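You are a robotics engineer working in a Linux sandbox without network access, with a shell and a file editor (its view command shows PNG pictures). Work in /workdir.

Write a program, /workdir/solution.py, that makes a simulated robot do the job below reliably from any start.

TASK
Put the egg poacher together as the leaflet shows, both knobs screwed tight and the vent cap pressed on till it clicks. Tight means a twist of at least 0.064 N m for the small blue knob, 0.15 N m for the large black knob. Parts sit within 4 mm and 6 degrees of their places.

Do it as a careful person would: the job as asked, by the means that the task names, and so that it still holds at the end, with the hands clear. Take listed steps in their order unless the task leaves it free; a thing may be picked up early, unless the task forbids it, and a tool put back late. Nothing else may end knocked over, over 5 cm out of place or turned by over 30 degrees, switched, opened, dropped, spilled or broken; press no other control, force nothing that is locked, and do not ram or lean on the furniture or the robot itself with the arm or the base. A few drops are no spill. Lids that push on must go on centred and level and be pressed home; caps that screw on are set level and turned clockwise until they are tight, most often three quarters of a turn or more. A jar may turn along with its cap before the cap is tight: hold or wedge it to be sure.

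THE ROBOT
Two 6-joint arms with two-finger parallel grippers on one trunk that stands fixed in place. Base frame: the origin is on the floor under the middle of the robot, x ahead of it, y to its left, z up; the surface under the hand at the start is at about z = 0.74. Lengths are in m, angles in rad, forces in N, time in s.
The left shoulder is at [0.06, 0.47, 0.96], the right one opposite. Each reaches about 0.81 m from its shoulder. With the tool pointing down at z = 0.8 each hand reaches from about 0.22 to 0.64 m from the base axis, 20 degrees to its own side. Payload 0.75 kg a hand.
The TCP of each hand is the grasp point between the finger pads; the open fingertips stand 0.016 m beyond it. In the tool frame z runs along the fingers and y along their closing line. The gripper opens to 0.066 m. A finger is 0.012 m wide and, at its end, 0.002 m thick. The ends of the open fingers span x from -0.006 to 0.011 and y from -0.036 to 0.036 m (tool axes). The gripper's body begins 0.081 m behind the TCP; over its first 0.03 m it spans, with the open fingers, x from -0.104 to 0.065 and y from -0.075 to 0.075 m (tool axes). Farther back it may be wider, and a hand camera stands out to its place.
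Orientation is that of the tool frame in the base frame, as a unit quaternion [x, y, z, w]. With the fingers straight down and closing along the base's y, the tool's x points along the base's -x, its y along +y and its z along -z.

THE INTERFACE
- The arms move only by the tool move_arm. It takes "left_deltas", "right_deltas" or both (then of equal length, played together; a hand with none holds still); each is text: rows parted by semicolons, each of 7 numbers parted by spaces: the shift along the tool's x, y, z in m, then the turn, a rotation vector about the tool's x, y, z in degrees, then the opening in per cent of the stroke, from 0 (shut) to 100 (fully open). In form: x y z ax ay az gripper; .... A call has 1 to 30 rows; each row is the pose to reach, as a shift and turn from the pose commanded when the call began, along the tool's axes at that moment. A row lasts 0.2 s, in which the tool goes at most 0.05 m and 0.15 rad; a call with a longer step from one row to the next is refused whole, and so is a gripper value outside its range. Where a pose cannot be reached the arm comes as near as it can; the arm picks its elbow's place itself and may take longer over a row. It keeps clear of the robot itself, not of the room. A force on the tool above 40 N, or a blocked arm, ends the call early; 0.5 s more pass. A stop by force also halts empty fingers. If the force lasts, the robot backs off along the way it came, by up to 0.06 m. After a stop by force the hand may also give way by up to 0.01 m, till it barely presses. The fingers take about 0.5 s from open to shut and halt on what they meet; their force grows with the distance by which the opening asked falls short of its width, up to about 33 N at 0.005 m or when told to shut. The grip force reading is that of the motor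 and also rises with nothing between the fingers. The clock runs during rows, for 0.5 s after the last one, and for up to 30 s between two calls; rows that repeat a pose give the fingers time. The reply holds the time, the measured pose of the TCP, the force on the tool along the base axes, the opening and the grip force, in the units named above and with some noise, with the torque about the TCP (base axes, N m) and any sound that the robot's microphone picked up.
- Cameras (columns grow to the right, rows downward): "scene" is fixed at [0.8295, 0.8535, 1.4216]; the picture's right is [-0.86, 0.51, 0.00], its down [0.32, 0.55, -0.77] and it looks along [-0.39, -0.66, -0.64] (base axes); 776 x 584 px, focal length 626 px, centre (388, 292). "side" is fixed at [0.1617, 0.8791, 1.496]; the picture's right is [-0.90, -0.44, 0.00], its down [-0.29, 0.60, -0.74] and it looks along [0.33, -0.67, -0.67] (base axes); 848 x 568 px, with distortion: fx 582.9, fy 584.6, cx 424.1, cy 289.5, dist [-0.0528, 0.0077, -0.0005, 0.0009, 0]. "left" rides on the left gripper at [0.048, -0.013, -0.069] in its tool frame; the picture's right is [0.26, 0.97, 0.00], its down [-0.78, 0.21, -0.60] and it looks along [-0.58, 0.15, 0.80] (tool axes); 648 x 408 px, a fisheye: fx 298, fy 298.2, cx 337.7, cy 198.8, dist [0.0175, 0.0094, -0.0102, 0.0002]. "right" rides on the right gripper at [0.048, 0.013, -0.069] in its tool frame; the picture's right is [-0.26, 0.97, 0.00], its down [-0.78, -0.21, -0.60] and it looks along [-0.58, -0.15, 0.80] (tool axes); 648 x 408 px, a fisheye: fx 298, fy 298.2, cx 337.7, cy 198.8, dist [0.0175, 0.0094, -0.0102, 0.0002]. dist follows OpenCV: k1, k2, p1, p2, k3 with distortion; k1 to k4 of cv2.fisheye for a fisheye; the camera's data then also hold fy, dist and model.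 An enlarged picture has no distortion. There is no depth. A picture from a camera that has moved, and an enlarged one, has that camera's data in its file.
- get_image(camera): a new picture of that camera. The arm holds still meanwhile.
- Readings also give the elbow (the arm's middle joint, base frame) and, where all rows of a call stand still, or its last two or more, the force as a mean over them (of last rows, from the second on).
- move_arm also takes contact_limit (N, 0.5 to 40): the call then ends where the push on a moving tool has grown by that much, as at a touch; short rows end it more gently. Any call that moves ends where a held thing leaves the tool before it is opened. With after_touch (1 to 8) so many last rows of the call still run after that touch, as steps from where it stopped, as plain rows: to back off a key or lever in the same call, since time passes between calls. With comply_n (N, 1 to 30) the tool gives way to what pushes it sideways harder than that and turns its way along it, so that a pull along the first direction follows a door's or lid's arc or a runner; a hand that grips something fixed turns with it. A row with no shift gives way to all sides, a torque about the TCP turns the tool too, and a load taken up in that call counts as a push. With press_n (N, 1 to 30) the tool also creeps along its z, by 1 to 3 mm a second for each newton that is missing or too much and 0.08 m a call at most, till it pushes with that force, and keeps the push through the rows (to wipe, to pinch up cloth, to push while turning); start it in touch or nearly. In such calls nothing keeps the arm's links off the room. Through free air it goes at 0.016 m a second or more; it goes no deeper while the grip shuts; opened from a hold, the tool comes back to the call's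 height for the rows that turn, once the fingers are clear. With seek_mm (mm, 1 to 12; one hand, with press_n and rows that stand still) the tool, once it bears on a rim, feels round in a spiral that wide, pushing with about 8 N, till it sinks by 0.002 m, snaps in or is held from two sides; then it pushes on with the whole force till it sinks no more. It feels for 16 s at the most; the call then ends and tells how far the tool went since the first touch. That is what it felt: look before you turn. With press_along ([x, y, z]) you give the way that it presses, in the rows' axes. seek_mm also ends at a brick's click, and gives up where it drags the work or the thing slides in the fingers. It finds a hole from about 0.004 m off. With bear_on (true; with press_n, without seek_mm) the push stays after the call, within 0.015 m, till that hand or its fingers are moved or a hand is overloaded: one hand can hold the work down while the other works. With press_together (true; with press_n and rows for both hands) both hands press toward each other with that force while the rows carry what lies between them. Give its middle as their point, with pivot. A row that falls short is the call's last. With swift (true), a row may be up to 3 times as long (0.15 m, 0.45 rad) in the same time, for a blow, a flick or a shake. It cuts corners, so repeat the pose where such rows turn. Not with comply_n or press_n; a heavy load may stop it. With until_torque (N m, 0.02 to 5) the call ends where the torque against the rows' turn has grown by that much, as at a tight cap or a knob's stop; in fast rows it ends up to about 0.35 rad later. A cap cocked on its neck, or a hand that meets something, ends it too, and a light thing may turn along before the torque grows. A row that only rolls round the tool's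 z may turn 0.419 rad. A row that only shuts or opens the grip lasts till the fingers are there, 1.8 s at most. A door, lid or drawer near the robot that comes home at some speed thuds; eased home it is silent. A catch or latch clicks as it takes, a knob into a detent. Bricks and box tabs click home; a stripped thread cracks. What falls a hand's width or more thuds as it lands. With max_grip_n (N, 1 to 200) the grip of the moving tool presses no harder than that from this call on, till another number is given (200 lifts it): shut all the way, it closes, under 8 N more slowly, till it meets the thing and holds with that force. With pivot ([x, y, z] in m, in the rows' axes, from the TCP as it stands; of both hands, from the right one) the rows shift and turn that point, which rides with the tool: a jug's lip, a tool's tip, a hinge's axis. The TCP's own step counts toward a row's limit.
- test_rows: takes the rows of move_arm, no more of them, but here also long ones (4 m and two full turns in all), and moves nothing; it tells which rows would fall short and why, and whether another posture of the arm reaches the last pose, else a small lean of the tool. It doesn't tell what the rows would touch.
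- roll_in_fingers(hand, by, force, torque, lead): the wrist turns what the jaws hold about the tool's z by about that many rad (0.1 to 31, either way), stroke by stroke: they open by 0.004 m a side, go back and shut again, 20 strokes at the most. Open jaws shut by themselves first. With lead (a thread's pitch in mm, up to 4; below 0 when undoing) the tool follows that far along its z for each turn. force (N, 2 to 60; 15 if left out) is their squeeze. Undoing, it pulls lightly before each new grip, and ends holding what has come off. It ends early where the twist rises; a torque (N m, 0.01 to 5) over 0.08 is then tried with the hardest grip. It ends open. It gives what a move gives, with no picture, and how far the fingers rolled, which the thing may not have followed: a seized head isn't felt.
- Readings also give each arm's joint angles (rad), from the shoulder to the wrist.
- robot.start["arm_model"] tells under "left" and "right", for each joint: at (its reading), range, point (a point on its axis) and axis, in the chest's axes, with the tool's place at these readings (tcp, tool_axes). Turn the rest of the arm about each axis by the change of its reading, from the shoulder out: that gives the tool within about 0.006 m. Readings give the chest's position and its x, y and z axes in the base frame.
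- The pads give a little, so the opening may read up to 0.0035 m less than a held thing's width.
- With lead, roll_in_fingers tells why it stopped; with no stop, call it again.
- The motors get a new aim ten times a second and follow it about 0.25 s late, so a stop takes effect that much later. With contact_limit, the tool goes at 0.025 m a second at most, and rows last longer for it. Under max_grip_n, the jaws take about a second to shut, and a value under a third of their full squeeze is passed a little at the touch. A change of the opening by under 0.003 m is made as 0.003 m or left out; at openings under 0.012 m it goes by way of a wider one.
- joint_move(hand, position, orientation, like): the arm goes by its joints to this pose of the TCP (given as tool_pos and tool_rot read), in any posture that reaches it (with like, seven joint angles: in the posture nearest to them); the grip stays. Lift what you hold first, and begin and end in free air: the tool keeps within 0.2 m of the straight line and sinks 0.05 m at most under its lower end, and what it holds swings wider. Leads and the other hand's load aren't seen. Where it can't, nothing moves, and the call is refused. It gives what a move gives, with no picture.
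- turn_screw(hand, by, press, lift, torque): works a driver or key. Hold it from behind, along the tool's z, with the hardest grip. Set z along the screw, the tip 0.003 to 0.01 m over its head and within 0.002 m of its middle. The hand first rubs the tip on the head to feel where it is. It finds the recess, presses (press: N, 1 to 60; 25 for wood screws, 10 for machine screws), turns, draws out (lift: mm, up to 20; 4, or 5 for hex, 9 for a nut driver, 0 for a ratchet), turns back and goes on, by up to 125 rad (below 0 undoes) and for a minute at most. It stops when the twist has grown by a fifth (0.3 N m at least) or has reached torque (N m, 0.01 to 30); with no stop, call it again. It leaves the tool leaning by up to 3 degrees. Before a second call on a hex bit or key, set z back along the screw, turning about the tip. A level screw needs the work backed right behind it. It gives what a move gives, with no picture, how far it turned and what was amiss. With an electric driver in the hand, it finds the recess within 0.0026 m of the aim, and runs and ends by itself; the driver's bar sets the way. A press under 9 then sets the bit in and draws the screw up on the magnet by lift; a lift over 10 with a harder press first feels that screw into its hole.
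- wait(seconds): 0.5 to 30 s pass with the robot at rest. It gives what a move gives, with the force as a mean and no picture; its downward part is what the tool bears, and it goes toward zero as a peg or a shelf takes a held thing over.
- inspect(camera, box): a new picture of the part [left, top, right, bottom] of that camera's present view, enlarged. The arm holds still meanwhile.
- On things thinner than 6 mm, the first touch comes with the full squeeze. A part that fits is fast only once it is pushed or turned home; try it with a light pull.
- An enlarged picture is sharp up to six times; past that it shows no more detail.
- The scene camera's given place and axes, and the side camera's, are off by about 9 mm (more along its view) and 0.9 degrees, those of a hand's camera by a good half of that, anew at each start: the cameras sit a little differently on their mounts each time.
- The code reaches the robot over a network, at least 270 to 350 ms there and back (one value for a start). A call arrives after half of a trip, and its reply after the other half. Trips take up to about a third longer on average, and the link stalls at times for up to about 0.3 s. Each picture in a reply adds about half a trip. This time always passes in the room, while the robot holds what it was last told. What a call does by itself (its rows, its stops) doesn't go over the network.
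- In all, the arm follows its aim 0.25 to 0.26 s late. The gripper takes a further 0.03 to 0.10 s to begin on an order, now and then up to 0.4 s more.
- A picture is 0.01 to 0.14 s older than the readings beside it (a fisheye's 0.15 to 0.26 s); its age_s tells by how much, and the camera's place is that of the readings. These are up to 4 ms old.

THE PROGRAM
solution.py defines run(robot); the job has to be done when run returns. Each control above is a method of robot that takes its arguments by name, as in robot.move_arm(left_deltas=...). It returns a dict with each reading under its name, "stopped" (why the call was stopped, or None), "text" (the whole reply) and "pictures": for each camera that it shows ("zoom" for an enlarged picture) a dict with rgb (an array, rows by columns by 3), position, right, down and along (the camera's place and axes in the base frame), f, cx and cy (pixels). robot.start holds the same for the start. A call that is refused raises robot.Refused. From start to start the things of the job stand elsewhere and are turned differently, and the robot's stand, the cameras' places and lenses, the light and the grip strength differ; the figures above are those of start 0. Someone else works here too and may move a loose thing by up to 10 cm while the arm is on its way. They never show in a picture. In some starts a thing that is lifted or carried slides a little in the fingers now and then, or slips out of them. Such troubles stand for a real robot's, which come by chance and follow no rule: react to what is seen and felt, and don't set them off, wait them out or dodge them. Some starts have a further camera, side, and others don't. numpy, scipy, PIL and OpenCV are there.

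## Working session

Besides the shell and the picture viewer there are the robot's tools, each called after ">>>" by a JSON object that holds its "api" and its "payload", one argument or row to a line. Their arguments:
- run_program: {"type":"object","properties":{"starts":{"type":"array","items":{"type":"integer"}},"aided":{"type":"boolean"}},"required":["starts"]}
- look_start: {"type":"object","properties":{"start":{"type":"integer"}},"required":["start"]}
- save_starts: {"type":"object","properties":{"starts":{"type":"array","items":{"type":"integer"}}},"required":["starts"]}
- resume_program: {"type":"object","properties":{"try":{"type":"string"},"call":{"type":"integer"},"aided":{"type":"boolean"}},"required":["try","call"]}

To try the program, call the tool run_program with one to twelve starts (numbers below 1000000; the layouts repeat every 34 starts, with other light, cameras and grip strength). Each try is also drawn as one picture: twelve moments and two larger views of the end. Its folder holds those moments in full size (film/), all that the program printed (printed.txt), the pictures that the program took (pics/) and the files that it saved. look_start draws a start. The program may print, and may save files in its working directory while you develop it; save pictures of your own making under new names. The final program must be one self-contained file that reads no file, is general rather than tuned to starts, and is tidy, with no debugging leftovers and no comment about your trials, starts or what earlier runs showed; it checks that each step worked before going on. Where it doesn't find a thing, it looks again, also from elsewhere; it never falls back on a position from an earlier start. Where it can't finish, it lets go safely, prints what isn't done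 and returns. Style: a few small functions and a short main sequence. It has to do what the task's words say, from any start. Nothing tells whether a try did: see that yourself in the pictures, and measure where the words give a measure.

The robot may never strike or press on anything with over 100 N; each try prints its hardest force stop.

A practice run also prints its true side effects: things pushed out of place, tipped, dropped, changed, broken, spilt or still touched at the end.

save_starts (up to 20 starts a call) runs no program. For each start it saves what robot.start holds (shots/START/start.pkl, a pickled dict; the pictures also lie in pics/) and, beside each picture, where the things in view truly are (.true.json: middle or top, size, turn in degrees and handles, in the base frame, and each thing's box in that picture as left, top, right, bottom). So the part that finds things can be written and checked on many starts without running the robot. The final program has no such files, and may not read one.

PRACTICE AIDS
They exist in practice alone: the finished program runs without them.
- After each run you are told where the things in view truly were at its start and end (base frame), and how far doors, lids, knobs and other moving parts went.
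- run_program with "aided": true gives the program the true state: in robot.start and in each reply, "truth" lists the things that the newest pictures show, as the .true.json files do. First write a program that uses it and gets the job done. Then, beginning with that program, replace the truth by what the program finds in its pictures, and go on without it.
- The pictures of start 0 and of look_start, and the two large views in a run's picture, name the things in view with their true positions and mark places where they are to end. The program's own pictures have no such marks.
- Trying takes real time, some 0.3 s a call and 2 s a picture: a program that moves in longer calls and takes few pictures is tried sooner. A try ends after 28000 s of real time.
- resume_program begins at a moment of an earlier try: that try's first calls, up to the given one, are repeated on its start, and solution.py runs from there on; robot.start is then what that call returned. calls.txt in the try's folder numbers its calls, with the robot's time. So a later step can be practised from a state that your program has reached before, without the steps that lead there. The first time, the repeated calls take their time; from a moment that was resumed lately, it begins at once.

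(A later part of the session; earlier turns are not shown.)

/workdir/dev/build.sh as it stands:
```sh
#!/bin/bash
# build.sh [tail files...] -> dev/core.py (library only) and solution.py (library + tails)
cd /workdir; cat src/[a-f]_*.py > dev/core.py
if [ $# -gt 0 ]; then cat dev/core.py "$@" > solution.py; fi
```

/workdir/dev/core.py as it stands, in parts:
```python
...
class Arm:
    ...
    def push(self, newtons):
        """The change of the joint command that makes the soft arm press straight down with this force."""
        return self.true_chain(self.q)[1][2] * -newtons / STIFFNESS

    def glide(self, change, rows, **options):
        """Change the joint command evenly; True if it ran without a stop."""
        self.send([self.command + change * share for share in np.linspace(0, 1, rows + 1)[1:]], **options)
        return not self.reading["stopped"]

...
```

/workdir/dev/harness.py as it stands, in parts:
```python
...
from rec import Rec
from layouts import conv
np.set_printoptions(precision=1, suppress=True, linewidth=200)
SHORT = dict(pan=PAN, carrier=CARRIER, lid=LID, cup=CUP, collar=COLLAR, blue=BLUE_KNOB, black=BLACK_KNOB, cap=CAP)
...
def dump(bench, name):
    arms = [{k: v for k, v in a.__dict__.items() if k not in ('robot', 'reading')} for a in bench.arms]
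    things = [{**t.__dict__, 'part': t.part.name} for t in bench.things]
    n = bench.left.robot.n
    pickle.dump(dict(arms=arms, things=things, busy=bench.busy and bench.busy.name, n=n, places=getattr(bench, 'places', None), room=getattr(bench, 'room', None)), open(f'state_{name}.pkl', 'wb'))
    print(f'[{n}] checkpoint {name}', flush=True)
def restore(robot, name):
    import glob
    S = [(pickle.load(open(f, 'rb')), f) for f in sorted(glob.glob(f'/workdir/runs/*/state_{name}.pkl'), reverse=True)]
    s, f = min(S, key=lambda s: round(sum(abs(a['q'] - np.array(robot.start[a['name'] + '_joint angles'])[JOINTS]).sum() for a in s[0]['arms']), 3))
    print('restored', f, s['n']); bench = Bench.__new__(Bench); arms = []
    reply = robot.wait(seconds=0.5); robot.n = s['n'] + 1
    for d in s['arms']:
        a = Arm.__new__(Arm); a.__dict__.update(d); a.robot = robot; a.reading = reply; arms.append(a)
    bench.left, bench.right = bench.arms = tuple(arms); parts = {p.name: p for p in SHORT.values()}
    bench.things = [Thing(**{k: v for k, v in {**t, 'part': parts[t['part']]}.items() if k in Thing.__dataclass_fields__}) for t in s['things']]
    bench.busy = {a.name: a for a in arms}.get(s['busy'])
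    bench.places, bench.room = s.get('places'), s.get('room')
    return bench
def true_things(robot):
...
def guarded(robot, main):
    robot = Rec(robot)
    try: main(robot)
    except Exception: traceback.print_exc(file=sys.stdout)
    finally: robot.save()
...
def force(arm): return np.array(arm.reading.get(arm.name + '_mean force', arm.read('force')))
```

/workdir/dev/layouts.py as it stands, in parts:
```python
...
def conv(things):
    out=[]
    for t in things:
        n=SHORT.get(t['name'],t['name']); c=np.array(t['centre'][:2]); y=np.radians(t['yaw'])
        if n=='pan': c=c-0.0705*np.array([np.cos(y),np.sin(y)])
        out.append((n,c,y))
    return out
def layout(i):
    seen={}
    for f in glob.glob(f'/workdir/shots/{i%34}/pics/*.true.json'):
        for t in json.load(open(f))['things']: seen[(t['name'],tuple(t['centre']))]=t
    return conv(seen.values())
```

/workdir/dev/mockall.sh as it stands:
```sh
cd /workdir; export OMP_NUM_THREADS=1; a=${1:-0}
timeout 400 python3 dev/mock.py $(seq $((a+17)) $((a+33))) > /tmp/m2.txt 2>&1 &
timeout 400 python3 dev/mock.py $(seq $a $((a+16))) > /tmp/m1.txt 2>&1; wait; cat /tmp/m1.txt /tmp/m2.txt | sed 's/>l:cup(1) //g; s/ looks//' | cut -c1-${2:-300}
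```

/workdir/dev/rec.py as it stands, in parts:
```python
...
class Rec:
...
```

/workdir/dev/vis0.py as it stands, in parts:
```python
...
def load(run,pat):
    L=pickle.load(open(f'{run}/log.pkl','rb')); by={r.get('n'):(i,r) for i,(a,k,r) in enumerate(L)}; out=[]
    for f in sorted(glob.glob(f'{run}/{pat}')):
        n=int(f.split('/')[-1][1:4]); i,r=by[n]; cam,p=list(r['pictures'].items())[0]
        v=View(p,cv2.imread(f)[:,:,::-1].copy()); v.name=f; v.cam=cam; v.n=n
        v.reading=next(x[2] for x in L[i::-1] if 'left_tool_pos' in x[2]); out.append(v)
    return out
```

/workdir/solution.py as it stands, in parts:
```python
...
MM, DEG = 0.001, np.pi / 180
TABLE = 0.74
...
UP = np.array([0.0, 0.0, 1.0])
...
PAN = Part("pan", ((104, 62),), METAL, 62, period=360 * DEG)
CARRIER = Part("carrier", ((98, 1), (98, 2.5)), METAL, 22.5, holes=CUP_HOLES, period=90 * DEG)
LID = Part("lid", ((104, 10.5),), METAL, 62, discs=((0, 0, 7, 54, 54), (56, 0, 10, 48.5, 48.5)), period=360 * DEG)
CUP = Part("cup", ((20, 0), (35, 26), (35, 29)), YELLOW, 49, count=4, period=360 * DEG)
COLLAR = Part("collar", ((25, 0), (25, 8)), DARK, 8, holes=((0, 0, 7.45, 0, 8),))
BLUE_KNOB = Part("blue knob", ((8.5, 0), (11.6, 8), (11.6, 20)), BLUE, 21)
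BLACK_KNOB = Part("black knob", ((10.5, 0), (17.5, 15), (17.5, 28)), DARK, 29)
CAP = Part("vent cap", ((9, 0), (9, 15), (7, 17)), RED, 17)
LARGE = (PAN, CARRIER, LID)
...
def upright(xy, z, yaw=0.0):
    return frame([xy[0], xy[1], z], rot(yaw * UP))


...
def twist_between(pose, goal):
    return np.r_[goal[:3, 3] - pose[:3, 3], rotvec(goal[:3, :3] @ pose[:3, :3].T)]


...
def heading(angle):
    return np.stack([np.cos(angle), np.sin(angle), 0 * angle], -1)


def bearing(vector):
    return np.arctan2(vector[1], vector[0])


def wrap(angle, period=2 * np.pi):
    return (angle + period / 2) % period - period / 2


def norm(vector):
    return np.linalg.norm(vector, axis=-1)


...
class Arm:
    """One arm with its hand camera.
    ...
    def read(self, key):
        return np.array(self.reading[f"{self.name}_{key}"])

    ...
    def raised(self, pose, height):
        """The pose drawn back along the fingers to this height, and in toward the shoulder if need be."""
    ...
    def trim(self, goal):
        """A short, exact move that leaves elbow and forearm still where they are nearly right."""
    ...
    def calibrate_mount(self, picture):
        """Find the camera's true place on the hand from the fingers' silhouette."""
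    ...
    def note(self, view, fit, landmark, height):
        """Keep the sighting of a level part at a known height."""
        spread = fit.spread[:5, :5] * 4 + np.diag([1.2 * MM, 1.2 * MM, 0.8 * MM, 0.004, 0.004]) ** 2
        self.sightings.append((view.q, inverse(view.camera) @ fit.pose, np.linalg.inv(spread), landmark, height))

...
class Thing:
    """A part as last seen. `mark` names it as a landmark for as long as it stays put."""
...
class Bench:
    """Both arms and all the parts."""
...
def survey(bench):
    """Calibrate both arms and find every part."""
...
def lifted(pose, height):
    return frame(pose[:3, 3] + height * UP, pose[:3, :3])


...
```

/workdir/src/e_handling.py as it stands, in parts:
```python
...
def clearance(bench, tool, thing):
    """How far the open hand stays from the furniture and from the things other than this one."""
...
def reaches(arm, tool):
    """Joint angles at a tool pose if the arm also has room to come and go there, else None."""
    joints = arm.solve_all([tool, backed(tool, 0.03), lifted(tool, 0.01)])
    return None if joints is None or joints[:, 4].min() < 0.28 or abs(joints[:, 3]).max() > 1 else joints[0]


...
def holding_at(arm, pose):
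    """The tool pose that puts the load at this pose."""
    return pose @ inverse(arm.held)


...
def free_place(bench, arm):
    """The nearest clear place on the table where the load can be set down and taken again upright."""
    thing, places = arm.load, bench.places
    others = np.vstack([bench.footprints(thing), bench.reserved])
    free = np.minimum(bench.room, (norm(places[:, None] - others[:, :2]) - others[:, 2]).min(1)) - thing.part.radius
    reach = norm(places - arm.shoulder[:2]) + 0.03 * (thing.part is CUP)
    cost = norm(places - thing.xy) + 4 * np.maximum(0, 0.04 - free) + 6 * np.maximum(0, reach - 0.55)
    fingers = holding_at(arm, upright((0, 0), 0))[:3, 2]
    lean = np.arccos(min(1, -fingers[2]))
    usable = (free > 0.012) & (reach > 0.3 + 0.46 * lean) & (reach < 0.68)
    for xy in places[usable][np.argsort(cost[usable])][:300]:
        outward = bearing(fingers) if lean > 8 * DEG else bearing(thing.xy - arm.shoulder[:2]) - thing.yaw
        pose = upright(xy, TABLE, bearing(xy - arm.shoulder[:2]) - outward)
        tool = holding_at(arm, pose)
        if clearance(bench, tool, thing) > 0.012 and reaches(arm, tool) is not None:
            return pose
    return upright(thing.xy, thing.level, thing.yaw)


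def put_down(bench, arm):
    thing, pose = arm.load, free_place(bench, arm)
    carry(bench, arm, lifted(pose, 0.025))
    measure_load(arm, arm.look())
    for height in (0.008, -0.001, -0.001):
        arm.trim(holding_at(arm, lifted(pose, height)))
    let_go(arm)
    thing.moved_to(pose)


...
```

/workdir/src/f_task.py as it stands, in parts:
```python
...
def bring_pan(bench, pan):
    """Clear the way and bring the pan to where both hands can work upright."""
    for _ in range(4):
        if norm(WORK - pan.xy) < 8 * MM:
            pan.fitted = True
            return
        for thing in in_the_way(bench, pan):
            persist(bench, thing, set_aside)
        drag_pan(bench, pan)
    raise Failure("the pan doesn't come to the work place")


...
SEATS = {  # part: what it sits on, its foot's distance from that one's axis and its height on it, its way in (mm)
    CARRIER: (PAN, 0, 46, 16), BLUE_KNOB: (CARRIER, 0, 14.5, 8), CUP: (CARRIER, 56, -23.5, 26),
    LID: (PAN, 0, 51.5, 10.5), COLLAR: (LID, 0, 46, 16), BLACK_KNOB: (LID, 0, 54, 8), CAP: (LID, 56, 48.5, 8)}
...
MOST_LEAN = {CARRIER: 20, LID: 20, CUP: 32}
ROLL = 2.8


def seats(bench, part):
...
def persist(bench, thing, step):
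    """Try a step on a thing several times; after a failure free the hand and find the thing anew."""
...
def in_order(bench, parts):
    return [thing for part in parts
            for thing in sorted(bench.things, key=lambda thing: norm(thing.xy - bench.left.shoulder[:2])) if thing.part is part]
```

```bash
cd /workdir; export OMP_NUM_THREADS=1; python3 - <<'EOF'
s=open('src/e_handling.py').read()
s=s.replace("""        outward = bearing(fingers) if lean > 8 * DEG else bearing(thing.xy - arm.shoulder[:2]) - thing.yaw
        pose = upright(xy, TABLE, bearing(xy - arm.shoulder[:2]) - outward)
        tool = holding_at(arm, pose)
        if clearance(bench, tool, thing) > 0.012 and reaches(arm, tool) is not None:
            return pose
""","""        for outward in (bearing(thing.xy - arm.shoulder[:2]) - thing.yaw, bearing(fingers)):
            pose = upright(xy, TABLE, bearing(xy - arm.shoulder[:2]) - outward)
            tool = holding_at(arm, pose)
            if clearance(bench, tool, thing) > 0.012 and reaches(arm, tool) is not None:
                return pose
""")
s=s.replace("        arm.trim(holding_at(arm, lifted(pose, height)))\n    let_go","        arm.trim(arm.raised(holding_at(arm, lifted(pose, height)), 0))\n    let_go")
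open('src/e_handling.py','w').write(s)
s=open('src/f_task.py').read()
s=s.replace("    for _ in range(4):\n        try:\n            return step","    for _ in range(TRIES):\n        try:\n            return step").replace("ROLL = 2.8\n","ROLL = 2.8\nTRIES = 4\n")
open('src/f_task.py','w').write(s)

s=open('dev/harness.py').read()
s=s.replace("from layouts import conv","from layouts import conv, layout, SHORT as LONG")
s=s.replace("""    arms = [{k: v for k, v in a.__dict__.items() if k not in ('robot', 'reading')} for a in bench.arms]""","""    arms = [{k: (v and bench.things.index(v) if k == 'load' else v) for k, v in a.__dict__.items() if k not in ('robot', 'reading')} for a in bench.arms]""")
s=s.replace("room=getattr(bench, 'room', None))","room=getattr(bench, 'room', None), reserved=bench.reserved)")
s=s.replace("""    bench.places, bench.room = s.get('places'), s.get('room')
""","""    bench.places, bench.room, bench.reserved = s.get('places'), s.get('room'), s.get('reserved')
    for a in arms: a.load = None if a.load is None else bench.things[a.load]
    G.bench = bench
""")
s+='''class G: robot = None; bench = None; quiet = False
NAME = {v: k for k, v in SHORT.items()}
HALF = dict(pan=31, carrier=11.25, lid=31, cup=24.5, collar=4, blue=10.5, black=14.5, cap=8.5)
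def truth_now():
    out = {}
    for _, _, r in G.robot.log[::-1][:60]:
        for t in r.get('truth') or []:
            if LONG.get(t['name']) in SHORT and (LONG[t['name']] not in out or out[LONG[t['name']]][0] is r): out.setdefault(LONG[t['name']], [r]).append(t)
    return {k: v[1:] for k, v in out.items()}
def true_of(part, xy):
    ts = truth_now().get(NAME[part])
    if not ts: return None
    t = min(ts, key=lambda t: norm(conv([t])[0][1] - xy)); n, c, y = conv([t])[0]
    return np.r_[c * 1000, t['centre'][2] * 1000 - 740 - HALF[n]], t['yaw'], t['tilt']
def vs_truth(part, pose):
    t = true_of(part, pose[:2, 3])
    if t is None: return ''
    o = f"err {(pose[:3, 3] - TABLE * UP) * 1000 - t[0]}"
    if part.period: o += ' yaw %.0f' % np.degrees(wrap(bearing(pose[:, 0]) - t[1] * DEG, part.period))
    return o + (f' TILT {t[2]}' if t[2] > 1 else '')
def vs_seat(part, xy):
    base, radius, height, _ = SEATS[part]; t, b = true_of(part, xy), true_of(base, xy)
    if t is None or b is None: return ''
    turns = [b[1] + 45 + 90 * k for k in range(4)] if part is CUP else [b[1]]
    turn = min(turns, key=lambda a: norm(t[0] - b[0] - radius * heading(np.radians(a))))
    o = f"TRUE off seat {t[0] - b[0] - radius * heading(np.radians(turn)) - height * UP} tilt {t[2]}"
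    return o + (' yaw %.0f' % np.degrees(wrap((t[1] - turn) * DEG, part.period)) if part.period else '')
def extra(arm):
    return ' '.join(l for l in arm.reading['text'].split('\\n') if not l.startswith(('left_', 'right_', 'time_s', 'chest', 'truth', 'left joints', 'right joints', 'stops so')))[:330]
def log(*a): print(f'[{G.robot.n}]', *a, flush=True)
def wrapped(name, after, owner=None):
    f = getattr(owner, name) if owner else globals()[name]
    def g(*a, **k):
        r = f(*a, **k)
        try: after(r, *a, **k)
        except Exception: traceback.print_exc(file=sys.stdout)
        return r
    setattr(owner, name, g) if owner else globals().__setitem__(name, g)
def remember(r, *a, **k): G.fit = r
wrapped('fit_edges', remember)
_update = Thing.update
def update(self, view, fit): G.used = fit; _update(self, view, fit)
Thing.update = update
def after_sight(ok, bench, arm, thing, view, slack):
    f = G.used if ok else G.fit
    log(' sight', arm.name[0], thing.part.name, 'slack %.0f' % (slack * 1000), ok, 'm %.2f s %.2f' % (f.match, f.shown), vs_truth(thing.part, thing.pose), 'votes %.2f' % np.max(thing.votes) if thing.part in (PAN, CUP) else '')
wrapped('sight', after_sight)
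_measure = measure_load
def measure_load(arm, view):
    before = arm.held; G.robot.note(load=arm.load.part.name, held=arm.held); r = _measure(arm, view)
    log(' load', arm.name[0], arm.load.part.name, 'open %.1f' % (1000 * arm.read('opening')), 'm %.2f s %.2f' % (G.fit.match, G.fit.shown), 'change', twist_between(before, arm.held) * [1000, 1000, 1000, 57, 57, 57], vs_truth(arm.load.part, arm.tool @ arm.held)); return r
wrapped('pick', lambda arm, bench, thing, choose: log('PICKED', arm.name, thing.part.name, 'lean %.0f' % np.degrees(np.arccos(min(1, -arm.tool[2, 2])))))
def after_offer(seat, bench, arm):
    log('OFFERED', arm.load.part.name, 'believed', (arm.tool @ arm.held - seat)[:3, 3] * 1000, vs_seat(arm.load.part, seat[:2, 3])); G.seat = seat
wrapped('offer', after_offer)
wrapped('seek', lambda r, arm, w, n: log(' seek', w, n, 'believed', (arm.tool @ arm.held - G.seat)[:3, 3] * 1000, vs_seat(arm.load.part, G.seat[:2, 3]), 'F', force(arm), extra(arm)), Arm)
wrapped('lower', lambda r, arm, seat: log(' lowered believed', (arm.tool @ arm.held - seat)[:3, 3] * 1000, vs_seat(arm.load.part, seat[:2, 3]), 'F', force(arm)))
wrapped('set_aside', lambda r, bench, thing: log('SET ASIDE', thing.part.name, thing.xy * 1000, vs_truth(thing.part, thing.pose)))
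wrapped('drag_pan', lambda r, bench, pan: log('DRAGGED', pan.xy * 1000, vs_truth(PAN, pan.pose)))
def after_install(r, bench, thing):
    log('INSTALLED', thing.part.name, vs_seat(thing.part, thing.xy), 't %.0f' % bench.busy.reading['time_s']); dump(bench, f'{NAME[thing.part]}{sum(t.fitted for t in bench.things)}')
wrapped('install', after_install)
_take = Arm.take_in
def take_in(self, reply):
    _take(self, reply)
    if G.robot and extra(self).strip() and not G.quiet: log('  !', extra(self)[:200])
Arm.take_in = take_in
_free = free_hand
def free_hand(bench):
    tb = traceback.extract_tb(sys.exc_info()[2]); log('TROUBLE at', '>'.join(f.name for f in tb if f.name != 'g')); _free(bench)
def which(robot):
    pan = [x for x in conv(robot.start['truth']) if x[0] in ('pan', 'carrier', 'lid')]
    return min(range(34), key=lambda i: sum(norm(c - x[1]) for n, c, y in layout(i) for x in pan if x[0] == n))
'''
s=s.replace("    robot = Rec(robot)\n    try: main","    G.robot = robot = Rec(robot)\n    try: main")
open('dev/harness.py','w').write(s)
EOF
cat > dev/x7.py <<'EOF'
TRIES = 2
def angles(arm):
    part = arm.load.part; k, b, p = (true_of(x, G.seat[:2, 3]) for x in (part, SEATS[part][0], PAN))
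    return 'q6 %.1f lag %.1f Tz %.2f Fz %.0f knob %.0f base %.0f pan %.0f z %.1f' % (np.degrees(arm.q @ arm.clockwise), 1000 * (arm.command - arm.q) @ arm.clockwise, arm.read('ft_torque')[2], force(arm)[2], k[1], b[1], p[1], k[0][2] - b[0][2]), b[1]
wrapped('regrip', lambda r, arm, tool: log(' regrip open %.1f' % (1000 * arm.read('opening')), angles(arm)[0], vs_seat(arm.load.part, G.seat[:2, 3])))
def tighten(arm):
    dump(G.bench, 'run_down_' + NAME[arm.load.part])
    arm.glide(arm.push(18), 3); log('  pressed', angles(arm)[0])
    if G.layout % 2:
        arm.glide(arm.clockwise * 0.2, 3); log('  on', angles(arm)[0])
        for k in range(8): arm.glide(-arm.clockwise * 0.05, 1); log('  undo', angles(arm)[0])
    start = angles(arm)[1]
    for k in range(30):
        arm.glide(arm.clockwise * 0.04, 1); text, base = angles(arm); log('  tighten', text)
        if abs(wrap(np.radians(base - start))) > 5 * DEG: break
def main(robot):
    G.layout = which(robot); log('layout', G.layout)
    G.bench = bench = Bench(robot)
    for a in bench.arms: log('mount', a.calibrate_mount(robot.start['pictures'][a.name]))
    survey(bench); dump(bench, 'survey')
    for t in bench.things: log('  ', t.part.name, vs_truth(t.part, t.pose))
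    persist(bench, bench[PAN], bring_pan); dump(bench, 'dragged')
    parts = (CARRIER, CUP, BLUE_KNOB) if G.layout in (1, 5, 16, 23, 27, 30) else (LID, COLLAR, CAP, BLACK_KNOB)
    for thing in in_order(bench, parts):
        try: persist(bench, thing, install)
        except Failure as e:
            log('GAVE UP', e)
            if thing.part in LARGE: return
def run(robot): guarded(robot, main)
EOF
bash dev/build.sh dev/harness.py dev/x7.py; python3 -c "import ast;ast.parse(open('solution.py').read())"; python3 -m pyflakes solution.py 2>/dev/null | head; python3 dev/mock.py 27
```

```text
27 l:cup(0)18cm l:carrier(0)4cm | >r:blue(0/0) l:cup(32)21cm r:black(36)9cm r:black(8)8cm r:cap(12)8cm | 690s 106 looks cpu 11 clear 36 carrier vs cup
```

>>> {"api": "run_program", "payload": {
  "starts": [1,5,16,23,27,30,0,2,10,13,21,32],
  "aided": true
}}

```text
start 1: the program ran to its end; ended at 740 s after 420 calls; force stops 0; side effects: none; picture: runs/017_start1/film.png
truly, at the start (base frame, m): poacher pan middle [0.563, 0.017, 0.771], turned -29.0 degrees; cup carrier middle [0.515, 0.325, 0.751], turned -70.0 degrees; yellow poaching cup middle [0.342, 0.52, 0.764], turned 135.0 degrees; yellow poaching cup middle [0.477, 0.523, 0.764], turned -89.0 degrees; yellow poaching cup middle [0.711, 0.501, 0.764], turned 69.0 degrees; yellow poaching cup middle [0.667, 0.248, 0.764], turned 171.0 degrees; glass poacher lid middle [0.528, -0.149, 0.771], turned -116.0 degrees; black heat collar middle [0.644, -0.373, 0.744], turned 91.0 degrees; small blue knob middle [0.265, 0.126, 0.75], turned 83.0 degrees; large black knob middle [0.423, -0.411, 0.754], turned 35.0 degrees; red vent cap middle [0.581, -0.392, 0.748], turned -122.0 degrees
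truly, at the end (base frame, m): poacher pan middle [0.379, 0.017, 0.771], turned -21.0 degrees; cup carrier middle [0.314, 0.038, 0.807], turned -134.0 degrees; yellow poaching cup middle [0.313, 0.092, 0.788], turned 91.0 degrees; yellow poaching cup middle [0.371, 0.039, 0.799], turned 1.0 degrees; yellow poaching cup middle [0.582, 0.482, 0.764], turned 72.0 degrees; yellow poaching cup middle [0.551, 0.302, 0.764], turned 170.0 degrees; glass poacher lid middle [0.528, -0.15, 0.771], turned -116.0 degrees; black heat collar middle [0.644, -0.373, 0.744], turned 91.0 degrees; small blue knob middle [0.314, 0.04, 0.821], turned -129.0 degrees; large black knob middle [0.423, -0.411, 0.754], turned 35.0 degrees; red vent cap middle [0.581, -0.392, 0.748], turned -122.0 degrees
.1 Tz 0.38 Fz 21 knob -126 base -131 pan -20 z 15.8
[385]   tighten q6 -145.3 lag 33.1 Tz 0.40 Fz 20 knob -126 base -131 pan -20 z 15.8
[386]   tighten q6 -143.4 lag 40.1 Tz 0.48 Fz 17 knob -126 base -131 pan -20 z 15.8
[387]   tighten q6 -140.9 lag 36.1 Tz 0.37 Fz 19 knob -126 base -131 pan -20 z 15.8
[388]   tighten q6 -138.6 lag 36.1 Tz 0.36 Fz 18 knob -126 base -131 pan -20 z 15.8
[389]   tighten q6 -136.0 lag 31.1 Tz 0.30 Fz 17 knob -126 base -131 pan -20 z 15.8
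[390]   tighten q6 -133.1 lag 20.1 Tz 0.20 Fz 16 knob -126 base -131 pan -21 z 15.8
[391]   tighten q6 -131.4 lag 30.1 Tz 0.22 Fz 16 knob -126 base -131 pan -21 z 15.8
[392]   tighten q6 -129.3 lag 34.1 Tz 0.33 Fz 19 knob -126 base -131 pan -21 z 15.8
[393]   tighten q6 -126.7 lag 28.1 Tz 0.28 Fz 16 knob -126 base -131 pan -21 z 15.8
[394]   tighten q6 -124.9 lag 37.1 Tz 0.43 Fz 16 knob -126 base -131 pan -21 z 15.8
[395]   tighten q6 -122.5 lag 35.1 Tz 0.44 Fz 20 knob -126 base -131 pan -21 z 15.8
[396]   tighten q6 -120.8 lag 45.1 Tz 0.52 Fz 18 knob -126 base -131 pan -21 z 15.8
[397]   tighten q6 -117.3 lag 24.1 Tz 0.32 Fz 14 knob -126 base -131 pan -21 z 15.8
[398]   tighten q6 -115.6 lag 35.1 Tz 0.33 Fz 14 knob -126 base -131 pan -21 z 15.8
[399]   tighten q6 -113.0 lag 29.1 Tz 0.33 Fz 17 knob -126 base -131 pan -21 z 15.8
[400]   tighten q6 -110.0 lag 17.1 Tz 0.14 Fz 18 knob -127 base -131 pan -21 z 15.8
[401]   tighten q6 -107.8 lag 18.1 Tz 0.12 Fz 13 knob -127 base -132 pan -21 z 15.8
[402]   tighten q6 -105.6 lag 20.1 Tz 0.17 Fz 12 knob -127 base -132 pan -21 z 15.8
[403]   tighten q6 -103.6 lag 25.1 Tz 0.24 Fz 10 knob -128 base -132 pan -21 z 15.8
[404]   tighten q6 -101.3 lag 25.1 Tz 0.24 Fz 13 knob -128 base -132 pan -21 z 15.8
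[408]  sight l blue knob slack 3 False m 0.22 s 1.00 err [  0.4  -5.2 -10.3] TILT 10 
Trying again, as the blue knob is not where it was.
[408] TROUBLE at persist>install>check_seated>must_see
[411]  sight l blue knob slack 130 True m 0.26 s 1.00 err [-1.4 -5.5 -9.6] TILT 10 
[413]  sight l blue knob slack 6 False m 0.23 s 1.00 err [-1.4 -5.5 -9.6] TILT 10 
Trying again, as the blue knob is not where it was.
[413] TROUBLE at persist>install>fetch>pick>must_see
[416]  sight l blue knob slack 130 False m 0.22 s 1.00 err [-1.4 -5.5 -9.6] TILT 10 
[418]  sight l blue knob slack 130 False m 0.19 s 1.00 err [-1.4 -5.5 -9.6] TILT 10 
[420]  sight l blue knob slack 130 True m 0.40 s 1.00 err [-4.7 -6.8 -9.8] TILT 10 
[420] GAVE UP the blue knob could not be handled

start 5: the program ran to its end; ended at 678 s after 365 calls; force stops 0; side effects: none; picture: runs/017_start5/film.png
truly, at the start (base frame, m): poacher pan middle [0.578, -0.16, 0.771], turned -34.0 degrees; cup carrier middle [0.484, 0.108, 0.751], turned -89.0 degrees; yellow poaching cup middle [0.402, 0.352, 0.764], turned 149.0 degrees; yellow poaching cup middle [0.522, 0.325, 0.764], turned -120.0 degrees; yellow poaching cup middle [0.696, 0.339, 0.764], turned -68.0 degrees; yellow poaching cup middle [0.641, 0.065, 0.764], turned -172.0 degrees; glass poacher lid middle [0.517, -0.405, 0.771], turned -140.0 degrees; black heat collar middle [0.303, -0.25, 0.744], turned 174.0 degrees; small blue knob middle [0.266, 0.169, 0.75], turned 92.0 degrees; large black knob middle [0.507, -0.598, 0.754], turned 91.0 degrees; red vent cap middle [0.711, -0.41, 0.748], turned -82.0 degrees
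truly, at the end (base frame, m): poacher pan middle [0.372, -0.012, 0.771], turned -35.0 degrees; cup carrier middle [0.313, 0.029, 0.797], turned -126.0 degrees; yellow poaching cup middle [0.304, 0.084, 0.787], turned 100.0 degrees; yellow poaching cup middle [0.369, 0.038, 0.788], turned 9.0 degrees; yellow poaching cup middle [0.574, 0.371, 0.764], turned -74.0 degrees; yellow poaching cup middle [0.498, 0.181, 0.764], turned -173.0 degrees; glass poacher lid middle [0.517, -0.405, 0.771], turned -140.0 degrees; black heat collar middle [0.303, -0.25, 0.744], turned 174.0 degrees; small blue knob middle [0.313, 0.029, 0.812], turned -115.0 degrees; large black knob middle [0.507, -0.598, 0.754], turned 91.0 degrees; red vent cap middle [0.711, -0.41, 0.748], turned -82.0 degrees
point run_down_blue
[334]   pressed q6 -162.1 lag 2.1 Tz -0.04 Fz 9 knob -98 base -121 pan -34 z 15.8
[335]   on q6 -151.6 lag 19.1 Tz 0.18 Fz 11 knob -109 base -121 pan -34 z 15.8
[336]   undo q6 -152.8 lag -9.9 Tz -0.14 Fz 10 knob -108 base -121 pan -34 z 15.8
[337]   undo q6 -155.5 lag -12.9 Tz -0.12 Fz 12 knob -105 base -121 pan -34 z 15.8
[338]   undo q6 -158.5 lag -10.9 Tz -0.13 Fz 14 knob -102 base -121 pan -34 z 15.8
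[339]   undo q6 -161.5 lag -7.9 Tz -0.12 Fz 7 knob -99 base -121 pan -34 z 15.8
[340]   undo q6 -164.2 lag -10.9 Tz -0.11 Fz 11 knob -96 base -121 pan -34 z 15.8
[341]   undo q6 -167.0 lag -11.9 Tz -0.14 Fz 12 knob -93 base -121 pan -34 z 15.8
[342]   undo q6 -170.3 lag -4.9 Tz -0.08 Fz 7 knob -90 base -121 pan -34 z 15.8
[343]   undo q6 -173.1 lag -5.9 Tz -0.10 Fz 11 knob -88 base -120 pan -34 z 15.8
[344]   tighten q6 -171.8 lag 11.1 Tz 0.10 Fz 13 knob -89 base -120 pan -34 z 15.8
[345]   tighten q6 -169.6 lag 13.1 Tz 0.09 Fz 15 knob -91 base -120 pan -34 z 15.8
[346]   tighten q6 -167.3 lag 13.1 Tz 0.12 Fz 5 knob -93 base -120 pan -34 z 15.8
[347]   tighten q6 -165.1 lag 15.1 Tz 0.07 Fz 10 knob -95 base -120 pan -34 z 15.8
[348]   tighten q6 -162.7 lag 13.1 Tz 0.13 Fz 10 knob -98 base -120 pan -34 z 15.8
[349]   tighten q6 -160.8 lag 19.1 Tz 0.13 Fz 5 knob -100 base -120 pan -34 z 15.8
[350]   tighten q6 -158.4 lag 18.1 Tz 0.17 Fz 7 knob -102 base -120 pan -34 z 15.8
[351]   tighten q6 -156.2 lag 19.1 Tz 0.19 Fz 10 knob -104 base -120 pan -34 z 15.8
[352]   tighten q6 -153.8 lag 17.1 Tz 0.18 Fz 10 knob -107 base -120 pan -34 z 15.8
[353]   tighten q6 -151.7 lag 21.1 Tz 0.15 Fz 10 knob -109 base -120 pan -34 z 15.8
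[354]   tighten q6 -150.1 lag 33.1 Tz 0.33 Fz 14 knob -110 base -120 pan -34 z 15.8
[355]   tighten q6 -147.3 lag 24.1 Tz 0.30 Fz 13 knob -110 base -120 pan -34 z 15.8
[356]   tighten q6 -145.3 lag 29.1 Tz 0.34 Fz 13 knob -110 base -120 pan -34 z 15.8
[357]   tighten q6 -143.4 lag 36.1 Tz 0.33 Fz 13 knob -110 base -121 pan -34 z 15.8
[358]   tighten q6 -141.0 lag 34.1 Tz 0.38 Fz 7 knob -111 base -122 pan -35 z 15.8
[359]   tighten q6 -138.4 lag 29.1 Tz 0.33 Fz 9 knob -113 base -123 pan -35 z 15.8
[360]   tighten q6 -136.8 lag 41.1 Tz 0.47 Fz 10 knob -114 base -124 pan -35 z 15.8
[361]   tighten q6 -134.6 lag 42.1 Tz 0.47 Fz 11 knob -115 base -126 pan -35 z 15.8
[365]  sight l blue knob slack 3 True m 0.48 s 1.00 err [-4.3 -1.   1.3] 
[365] INSTALLED blue knob TRUE off seat [0.  0.  1.2] tilt 0 t 678
[365] checkpoint blue5

start 16: the program ran to its end; ended at 663 s after 363 calls; force stops 1, the hardest at 47 N; side effects: gr carrier is still touched; gr lifter is still touched; picture: runs/017_start16/film.png
truly, at the start (base frame, m): poacher pan middle [0.486, -0.173, 0.771], turned -35.0 degrees; cup carrier middle [0.536, 0.127, 0.751], turned -71.0 degrees; yellow poaching cup middle [0.34, 0.343, 0.764], turned 108.0 degrees; yellow poaching cup middle [0.291, 0.207, 0.764], turned 65.0 degrees; yellow poaching cup middle [0.627, 0.431, 0.764], turned 71.0 degrees; yellow poaching cup middle [0.645, 0.015, 0.764], turned 180.0 degrees; glass poacher lid middle [0.501, -0.326, 0.771], turned -116.0 degrees; black heat collar middle [0.588, -0.519, 0.744], turned -128.0 degrees; small blue knob middle [0.318, 0.125, 0.75], turned -70.0 degrees; large black knob middle [0.475, -0.519, 0.754], turned 132.0 degrees; red vent cap middle [0.747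, -0.485, 0.748], turned 72.0 degrees
truly, at the end (base frame, m): poacher pan middle [0.363, -0.018, 0.771], turned -39.0 degrees; cup carrier middle [0.391, 0.161, 0.791], turned 136.0 degrees; yellow poaching cup middle [0.397, 0.117, 0.816], turned -62.0 degrees; yellow poaching cup middle [0.253, 0.169, 0.764], turned 83.0 degrees; yellow poaching cup middle [0.445, 0.155, 0.773], turned 19.0 degrees; yellow poaching cup middle [0.334, 0.161, 0.79], turned 180.0 degrees; glass poacher lid middle [0.501, -0.326, 0.771], turned -116.0 degrees; black heat collar middle [0.588, -0.519, 0.744], turned -128.0 degrees; small blue knob middle [0.393, 0.166, 0.804], turned -45.0 degrees; large black knob middle [0.475, -0.519, 0.754], turned 132.0 degrees; red vent cap middle [0.747, -0.485, 0.748], turned 72.0 degrees; egg poacher leaflet middle [0.812, 0.033, 0.873], turned -89.0 degrees
3 lag 37.4 Tz 0.13 Fz 12 knob 10 base 180 pan -40 z 15.8
[325]   tighten q6 -154.0 lag 37.4 Tz 0.16 Fz 10 knob 7 base 180 pan -40 z 15.8
[326]   tighten q6 -151.7 lag 37.4 Tz 0.15 Fz 12 knob 5 base 180 pan -40 z 15.8
[327]   tighten q6 -149.7 lag 42.4 Tz 0.16 Fz 12 knob 3 base 180 pan -40 z 15.8
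[328]   tighten q6 -147.3 lag 40.4 Tz 0.15 Fz 9 knob 1 base 180 pan -40 z 15.8
[329]   tighten q6 -145.1 lag 41.4 Tz 0.26 Fz 12 knob -1 base 180 pan -40 z 15.8
[330]   tighten q6 -143.9 lag 61.4 Tz 0.43 Fz 13 knob -2 base 180 pan -40 z 15.8
[331]   tighten q6 -141.3 lag 55.4 Tz 0.43 Fz 12 knob -2 base 179 pan -40 z 15.8
[332]   tighten q6 -139.0 lag 55.4 Tz 0.43 Fz 12 knob -2 base 179 pan -40 z 15.8
[333]   tighten q6 -136.5 lag 51.4 Tz 0.42 Fz 11 knob -3 base 179 pan -40 z 15.8
[334]   tighten q6 -134.3 lag 53.4 Tz 0.48 Fz 10 knob -4 base 178 pan -40 z 15.8
[335]   tighten q6 -132.2 lag 56.4 Tz 0.45 Fz 12 knob -5 base 177 pan -40 z 15.8
[336]   tighten q6 -130.1 lag 60.4 Tz 0.46 Fz 11 knob -6 base 176 pan -40 z 15.8
[337]   tighten q6 -127.6 lag 56.4 Tz 0.46 Fz 10 knob -7 base 174 pan -40 z 15.8
[341]  sight l blue knob slack 3 True m 0.55 s 1.00 err [ 2.5 -1.7  0.9] 
Trying again, as the blue knob doesn't sit in its place.
[341] TROUBLE at persist>install>check_seated
[344]  sight l blue knob slack 130 True m 0.64 s 1.00 err [ 1.5 -1.8  0.8] 
[346]  sight l blue knob slack 6 True m 0.58 s 1.00 err [ 1.5 -2.2  0.5] 
[348]  sight l blue knob slack 5 True m 0.55 s 1.00 err [ 0.9 -1.9  1.9] 
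[350]  sight l blue knob slack 2 True m 0.51 s 1.00 err [ 0.9 -1.6  1.6] 
[358]  load l blue knob open 22.4 m 0.49 s 0.77 change [-0.1  0.2 -0.2  0.9  1.  -0. ] err [ 1.4 -0.7  2.2]
[358] PICKED left blue knob lean 1
[360]  load l blue knob open 22.4 m 0.49 s 0.77 change [-0.   0.   0.2  0.2  0.6 -0. ] err [ 2.5 -2.4  2. ]
[360]  sight l carrier slack 3 False m 0.01 s 0.31 err [  0.4  -2.  -43.1] yaw 31 
Trying again, as the carrier is not where it was.
[360] TROUBLE at persist>install>offer>sight_base>must_see
[362]  load l blue knob open 20.2 m 0.03 s 0.71 change [0. 0. 0. 0. 0. 0.] err [  4.3  -2.  -10.7] TILT 26
[363]   ! stopped in row 4 (left hand): the force on the tool passed its limit at 47 N (the readings are from after the stop); the commanded pose is now the measured one
[363] GAVE UP the left arm was stopped: stopped in row 4 (left hand): the force on the tool passed its limit at 47 N (the readings are from after the stop); the commanded pose is now the measured one

start 23: the program ran to its end; ended at 556 s after 325 calls; force stops 0; side effects: none; picture: runs/017_start23/film.png
truly, at the start (base frame, m): poacher pan middle [0.628, -0.227, 0.771], turned -40.0 degrees; cup carrier middle [0.574, 0.076, 0.751], turned -73.0 degrees; yellow poaching cup middle [0.45, 0.303, 0.764], turned -77.0 degrees; yellow poaching cup middle [0.291, -0.028, 0.764], turned 4.0 degrees; yellow poaching cup middle [0.33, 0.134, 0.764], turned -42.0 degrees; yellow poaching cup middle [0.675, 0.28, 0.764], turned -100.0 degrees; glass poacher lid middle [0.657, -0.425, 0.771], turned -141.0 degrees; black heat collar middle [0.557, -0.661, 0.744], turned 124.0 degrees; small blue knob middle [0.33, -0.163, 0.75], turned 152.0 degrees; large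 black knob middle [0.702, -0.615, 0.754], turned 31.0 degrees; red vent cap middle [0.38, -0.505, 0.748], turned -9.0 degrees
truly, at the end (base frame, m): poacher pan middle [0.372, -0.018, 0.771], turned -45.0 degrees; cup carrier middle [0.321, 0.033, 0.797], turned -2.0 degrees; yellow poaching cup middle [0.283, 0.074, 0.787], turned 132.0 degrees; yellow poaching cup middle [0.362, 0.07, 0.787], turned 43.0 degrees; yellow poaching cup middle [0.324, 0.21, 0.764], turned -33.0 degrees; yellow poaching cup middle [0.358, -0.008, 0.788], turned -50.0 degrees; glass poacher lid middle [0.657, -0.425, 0.771], turned -141.0 degrees; black heat collar middle [0.557, -0.661, 0.744], turned 124.0 degrees; small blue knob middle [0.318, -0.172, 0.75], turned 152.0 degrees; large black knob middle [0.702, -0.615, 0.754], turned 31.0 degrees; red vent cap middle [0.38, -0.505, 0.748], turned -9.0 degrees
.9  0. ] err [-8.9  1.1  1.6] yaw 0 TILT 2
[270] PICKED left cup lean 1
[272]  load l cup open 2.9 m 0.47 s 0.67 change [-1.7  1.   0.4 -0.7 -2.8 -0. ] err [-2.9  0.8  4.6] yaw 0
[272]  sight l carrier slack 3 True m 0.49 s 0.37 err [-4.5  1.5  1.1] yaw -0 
[277]  load l cup open 2.9 m 0.55 s 0.69 change [ 0.7 -0.1  0.4 -0.4  1.5  0. ] err [-4.9 -0.1  3.8] yaw -0 TILT 3
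[277]  sight l carrier slack 3 True m 0.49 s 0.37 err [-5.   1.6  0.9] yaw -0 
[281] OFFERED cup believed [ 0.5 -0.6 30.4] TRUE off seat [-0.9  1.3 27.2] tilt 2 yaw 0
[284]   ! the left tool went since the first touch: [0.004, -0.0032, -0.0026]
[284]  seek 5 8 believed [ 7.2 -7.3 -0.7] TRUE off seat [-0.2 -1.   0.2] tilt 0 yaw 1 F [ 0.7 -1.2  9.5] the left tool went since the first touch: [0.004, -0.0032, -0.0026]
[284]  lowered believed [ 7.2 -7.3 -0.7] TRUE off seat [-0.2 -1.   0.2] tilt 0 yaw 1 F [ 0.7 -1.2  9.5]
[288]  sight l cup slack 3 True m 0.65 s 1.00 err [-4.7  2.3 -0.5] yaw 4 votes 0.02
Trying again, as the cup doesn't sit in its place.
[288] TROUBLE at persist>install>check_seated
[292]  sight r cup slack 130 True m 0.56 s 1.00 err [ 4.   2.9 -2. ] yaw 4 votes 0.00
[292] GAVE UP the cup could not be handled
[294]  sight r blue knob slack 130 False m 0.46 s 1.00 err [ 4.  -0.1  0.8] 
Trying again, as the blue knob is not where it was.
[294] TROUBLE at persist>install>fetch>pick>must_see
[297]  sight r blue knob slack 130 False m 0.38 s 1.00 err [ 4.  -0.1  0.8] 
[299]  sight r blue knob slack 130 True m 0.57 s 1.00 err [3.7 2.  1.3] 
[301]  sight r blue knob slack 130 True m 0.51 s 1.00 err [3.7 2.4 2. ] 
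[303]  sight r blue knob slack 5 True m 0.44 s 1.00 err [3.1 2.2 2.7] 
[305]  sight r blue knob slack 2 True m 0.39 s 1.00 err [2.9 2.1 3.1] 
[311]  load r blue knob open 22.3 m 0.59 s 0.71 change [ 0.5 -0.1  0.9  0.2  0.3 -0. ] err [2.2 1.6 2. ]
[311] PICKED right blue knob lean 0
[313]  load r blue knob open 22.3 m 0.54 s 0.71 change [-0.  -0.   0.3 -0.3  0.7  0. ] err [4.8 2.1 3.8]
[313]  sight r carrier slack 3 False m 0.11 s 0.34 err [-11.    0.6   0.9] yaw 1 
Trying again, as the carrier is not where it was.
[313] TROUBLE at persist>install>offer>sight_base>must_see
[315]  load r blue knob open 22.3 m 0.68 s 0.71 change [-0.3 -0.1  0.4  0.6  0.5  0. ] err [2.7 1.4 1.5] TILT 2
[323]  sight r blue knob slack 130 False m 0.44 s 1.00 err [2.  2.  0.5] 
[325]  sight r blue knob slack 130 True m 0.40 s 1.00 err [ 3.6  2.  -0.1] 
[325] GAVE UP the blue knob could not be handled

start 27: the program ran to its end; ended at 355 s after 215 calls; force stops 0; side effects: gr poach cup2 is still touched; gr poach cup2 does not stay where it was left; picture: runs/017_start27/film.png
truly, at the start (base frame, m): poacher pan middle [0.578, -0.19, 0.771], turned -27.0 degrees; cup carrier middle [0.509, 0.127, 0.751], turned -70.0 degrees; yellow poaching cup middle [0.303, 0.022, 0.764], turned -76.0 degrees; yellow poaching cup middle [0.441, 0.37, 0.764], turned -40.0 degrees; yellow poaching cup middle [0.619, 0.358, 0.764], turned 45.0 degrees; yellow poaching cup middle [0.652, 0.037, 0.764], turned 176.0 degrees; glass poacher lid middle [0.483, -0.364, 0.771], turned -122.0 degrees; black heat collar middle [0.426, -0.562, 0.744], turned 139.0 degrees; small blue knob middle [0.307, -0.164, 0.75], turned -26.0 degrees; large black knob middle [0.762, -0.51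, 0.754], turned -164.0 degrees; red vent cap middle [0.684, -0.405, 0.748], turned -75.0 degrees
truly, at the end (base frame, m): poacher pan middle [0.386, -0.005, 0.771], turned -29.0 degrees; cup carrier middle [0.323, 0.028, 0.797], turned -118.0 degrees; yellow poaching cup middle [0.307, 0.081, 0.788], turned 107.0 degrees; yellow poaching cup middle [0.375, 0.044, 0.788], turned 17.0 degrees; yellow poaching cup middle [0.274, 0.01, 0.853], turned -163.0 degrees; yellow poaching cup middle [0.652, 0.037, 0.764], turned 176.0 degrees; glass poacher lid middle [0.483, -0.364, 0.771], turned -122.0 degrees; black heat collar middle [0.426, -0.562, 0.744], turned 139.0 degrees; small blue knob middle [0.307, -0.164, 0.75], turned -26.0 degrees; large black knob middle [0.762, -0.51, 0.754], turned -164.0 degrees; red vent cap middle [0.684, -0.405, 0.748], turned -75.0 degrees
 load l cup open 2.7 m 0.79 s 0.58 change [ 0.2  0.   0.1 -0.2  0.3  0. ] err [4.1 3.3 1.2] yaw -0
[161]  sight l carrier slack 3 True m 0.43 s 0.48 err [3.2 2.8 0.9] yaw -0 
[165] OFFERED cup believed [ 0.2  0.2 25.8] TRUE off seat [-2.6 -1.4 25.2] tilt 1 yaw 0
[169]  lowered believed [0.4 1.3 1.2] TRUE off seat [-1.6 -0.4  1.2] tilt 1 yaw 0 F [-6.3  7.8  4.2]
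[173]  sight l cup slack 3 True m 0.83 s 1.00 err [4.6 3.3 0.1] yaw 132 votes 0.07
[173] INSTALLED cup TRUE off seat [-1.6 -0.4  1.2] tilt 0 yaw 0 t 282
[173] checkpoint cup4
[175]  sight l cup slack 130 True m 0.82 s 1.00 err [6.1 3.6 3.4] yaw 1 votes 1.86
[177]  sight l cup slack 5 True m 0.83 s 0.90 err [ 5.4  3.7 -1.1] yaw 1 votes 1.89
[179]  sight l cup slack 2 True m 0.84 s 0.81 err [ 5.7  3.5 -0.9] yaw 1 votes 1.97
[187]  load l cup open 2.7 m 0.92 s 0.69 change [ 0.6 -0.9  0.4 -0.   0.2 -0. ] err [ 5.3  3.9 -1.3] yaw 1
[187] PICKED left cup lean 0
[189]  load l cup open 2.7 m 0.62 s 0.69 change [-0.4 -0.3  0.4  0.6 -0.4  0. ] err [5.3 3.3 2.1] yaw 0 TILT 2
[189]  sight l carrier slack 3 False m 0.52 s 0.16 err [4.2 2.8 0.9] yaw -0 
Trying again, as the carrier is not where it was.
[189] TROUBLE at persist>install>offer>sight_base>must_see
[191]  load l cup open 2.7 m 0.94 s 0.69 change [ 0.3  0.1 -0.2 -0.2  0.4 -0. ] err [ 4.6  2.9 -1.5] yaw -0
[199]  sight l cup slack 130 True m 0.84 s 1.00 err [ 3.2  4.6 -0.7] yaw 2 votes 0.33
[201]  sight l cup slack 130 True m 0.83 s 1.00 err [ 4.   4.4 -1.2] yaw 3 votes 0.33
[203]  sight l cup slack 5 True m 0.87 s 0.92 err [ 4.   4.1 -1.2] yaw 3 votes 0.35
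[205]  sight l cup slack 2 True m 0.81 s 0.79 err [ 4.   4.1 -1.1] yaw 3 votes 0.45
[213]  load l cup open 2.7 m 0.91 s 0.67 change [ 0.  -0.1  1.4 -0.4  0.4  0. ] err [ 4.1  3.9 -1. ] yaw -0
[213] PICKED left cup lean 0
[215]  load l cup open 2.7 m 0.63 s 0.67 change [-0.6 -0.1  0.4  0.4 -0.9  0. ] err [5.  3.4 1.7] yaw -1 TILT 2
[215]  sight l carrier slack 3 False m 0.27 s 0.18 err [4.2 2.8 0.9] yaw -0 
Trying again, as the carrier is not where it was.
[215] TROUBLE at persist>install>offer>sight_base>must_see
[215] GAVE UP a pose is out of the left arm's reach
Trying again, as a pose is out of the left arm's reach.
[215] TROUBLE at persist>install>fetch>set_aside>pick>travel>move
[215] GAVE UP a pose is out of the left arm's reach
Trying again, as a pose is out of the left arm's reach.
[215] TROUBLE at persist>install>fetch>pick>use>travel>move
[215] GAVE UP a pose is out of the left arm's reach

start 30: the program ran to its end; ended at 777 s after 420 calls; force stops 1, the hardest at 40 N; side effects: none; picture: runs/017_start30/film.png
truly, at the start (base frame, m): poacher pan middle [0.578, -0.16, 0.771], turned -34.0 degrees; cup carrier middle [0.444, 0.15, 0.751], turned -60.0 degrees; yellow poaching cup middle [0.417, 0.424, 0.764], turned -120.0 degrees; yellow poaching cup middle [0.592, 0.393, 0.764], turned 94.0 degrees; yellow poaching cup middle [0.694, 0.337, 0.764], turned -176.0 degrees; yellow poaching cup middle [0.652, 0.032, 0.764], turned 174.0 degrees; glass poacher lid middle [0.543, -0.382, 0.771], turned -120.0 degrees; black heat collar middle [0.32, -0.196, 0.744], turned 57.0 degrees; small blue knob middle [0.315, -0.075, 0.75], turned -172.0 degrees; large black knob middle [0.65, -0.6, 0.754], turned 128.0 degrees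; red vent cap middle [0.721, -0.419, 0.748], turned 45.0 degrees
truly, at the end (base frame, m): poacher pan middle [0.362, -0.005, 0.771], turned -32.0 degrees; cup carrier middle [0.3, 0.037, 0.808], turned -58.0 degrees; yellow poaching cup middle [0.312, 0.092, 0.807], turned 80.0 degrees; yellow poaching cup middle [0.353, 0.026, 0.79], turned -16.0 degrees; yellow poaching cup middle [0.558, 0.326, 0.764], turned 119.0 degrees; yellow poaching cup middle [0.488, 0.176, 0.764], turned 166.0 degrees; glass poacher lid middle [0.543, -0.382, 0.771], turned -120.0 degrees; black heat collar middle [0.32, -0.196, 0.744], turned 57.0 degrees; small blue knob middle [0.301, 0.034, 0.822], turned -35.0 degrees; large black knob middle [0.65, -0.6, 0.754], turned 128.0 degrees; red vent cap middle [0.721, -0.419, 0.748], turned 45.0 degrees
RUE off seat [0.  0.  4.2] tilt 0
[341]  regrip open 22.6 q6 -166.7 lag -2.3 Tz 0.01 Fz -0 knob 117 base -35 pan -32 z 17.8 TRUE off seat [0.  0.  3.2] tilt 0
[348]  regrip open 22.2 q6 -166.8 lag -3.0 Tz -0.03 Fz 1 knob 150 base -59 pan -32 z 16.8 TRUE off seat [0.  0.  2.2] tilt 0
[356]  regrip open 22.6 q6 -166.7 lag -0.8 Tz 0.06 Fz -1 knob -177 base -59 pan -32 z 15.8 TRUE off seat [0.  0.  1.2] tilt 0
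[358]   ! stopped in row 14 (right hand): the torque grew by the amount asked; the commanded pose is now the measured one
[363]  regrip open 22.6 q6 -166.6 lag 15.2 Tz 0.05 Fz -1 knob -25 base -51 pan -32 z 14.8 TRUE off seat [0.  0.  0.2] tilt 0
[363] checkpoint run_down_blue
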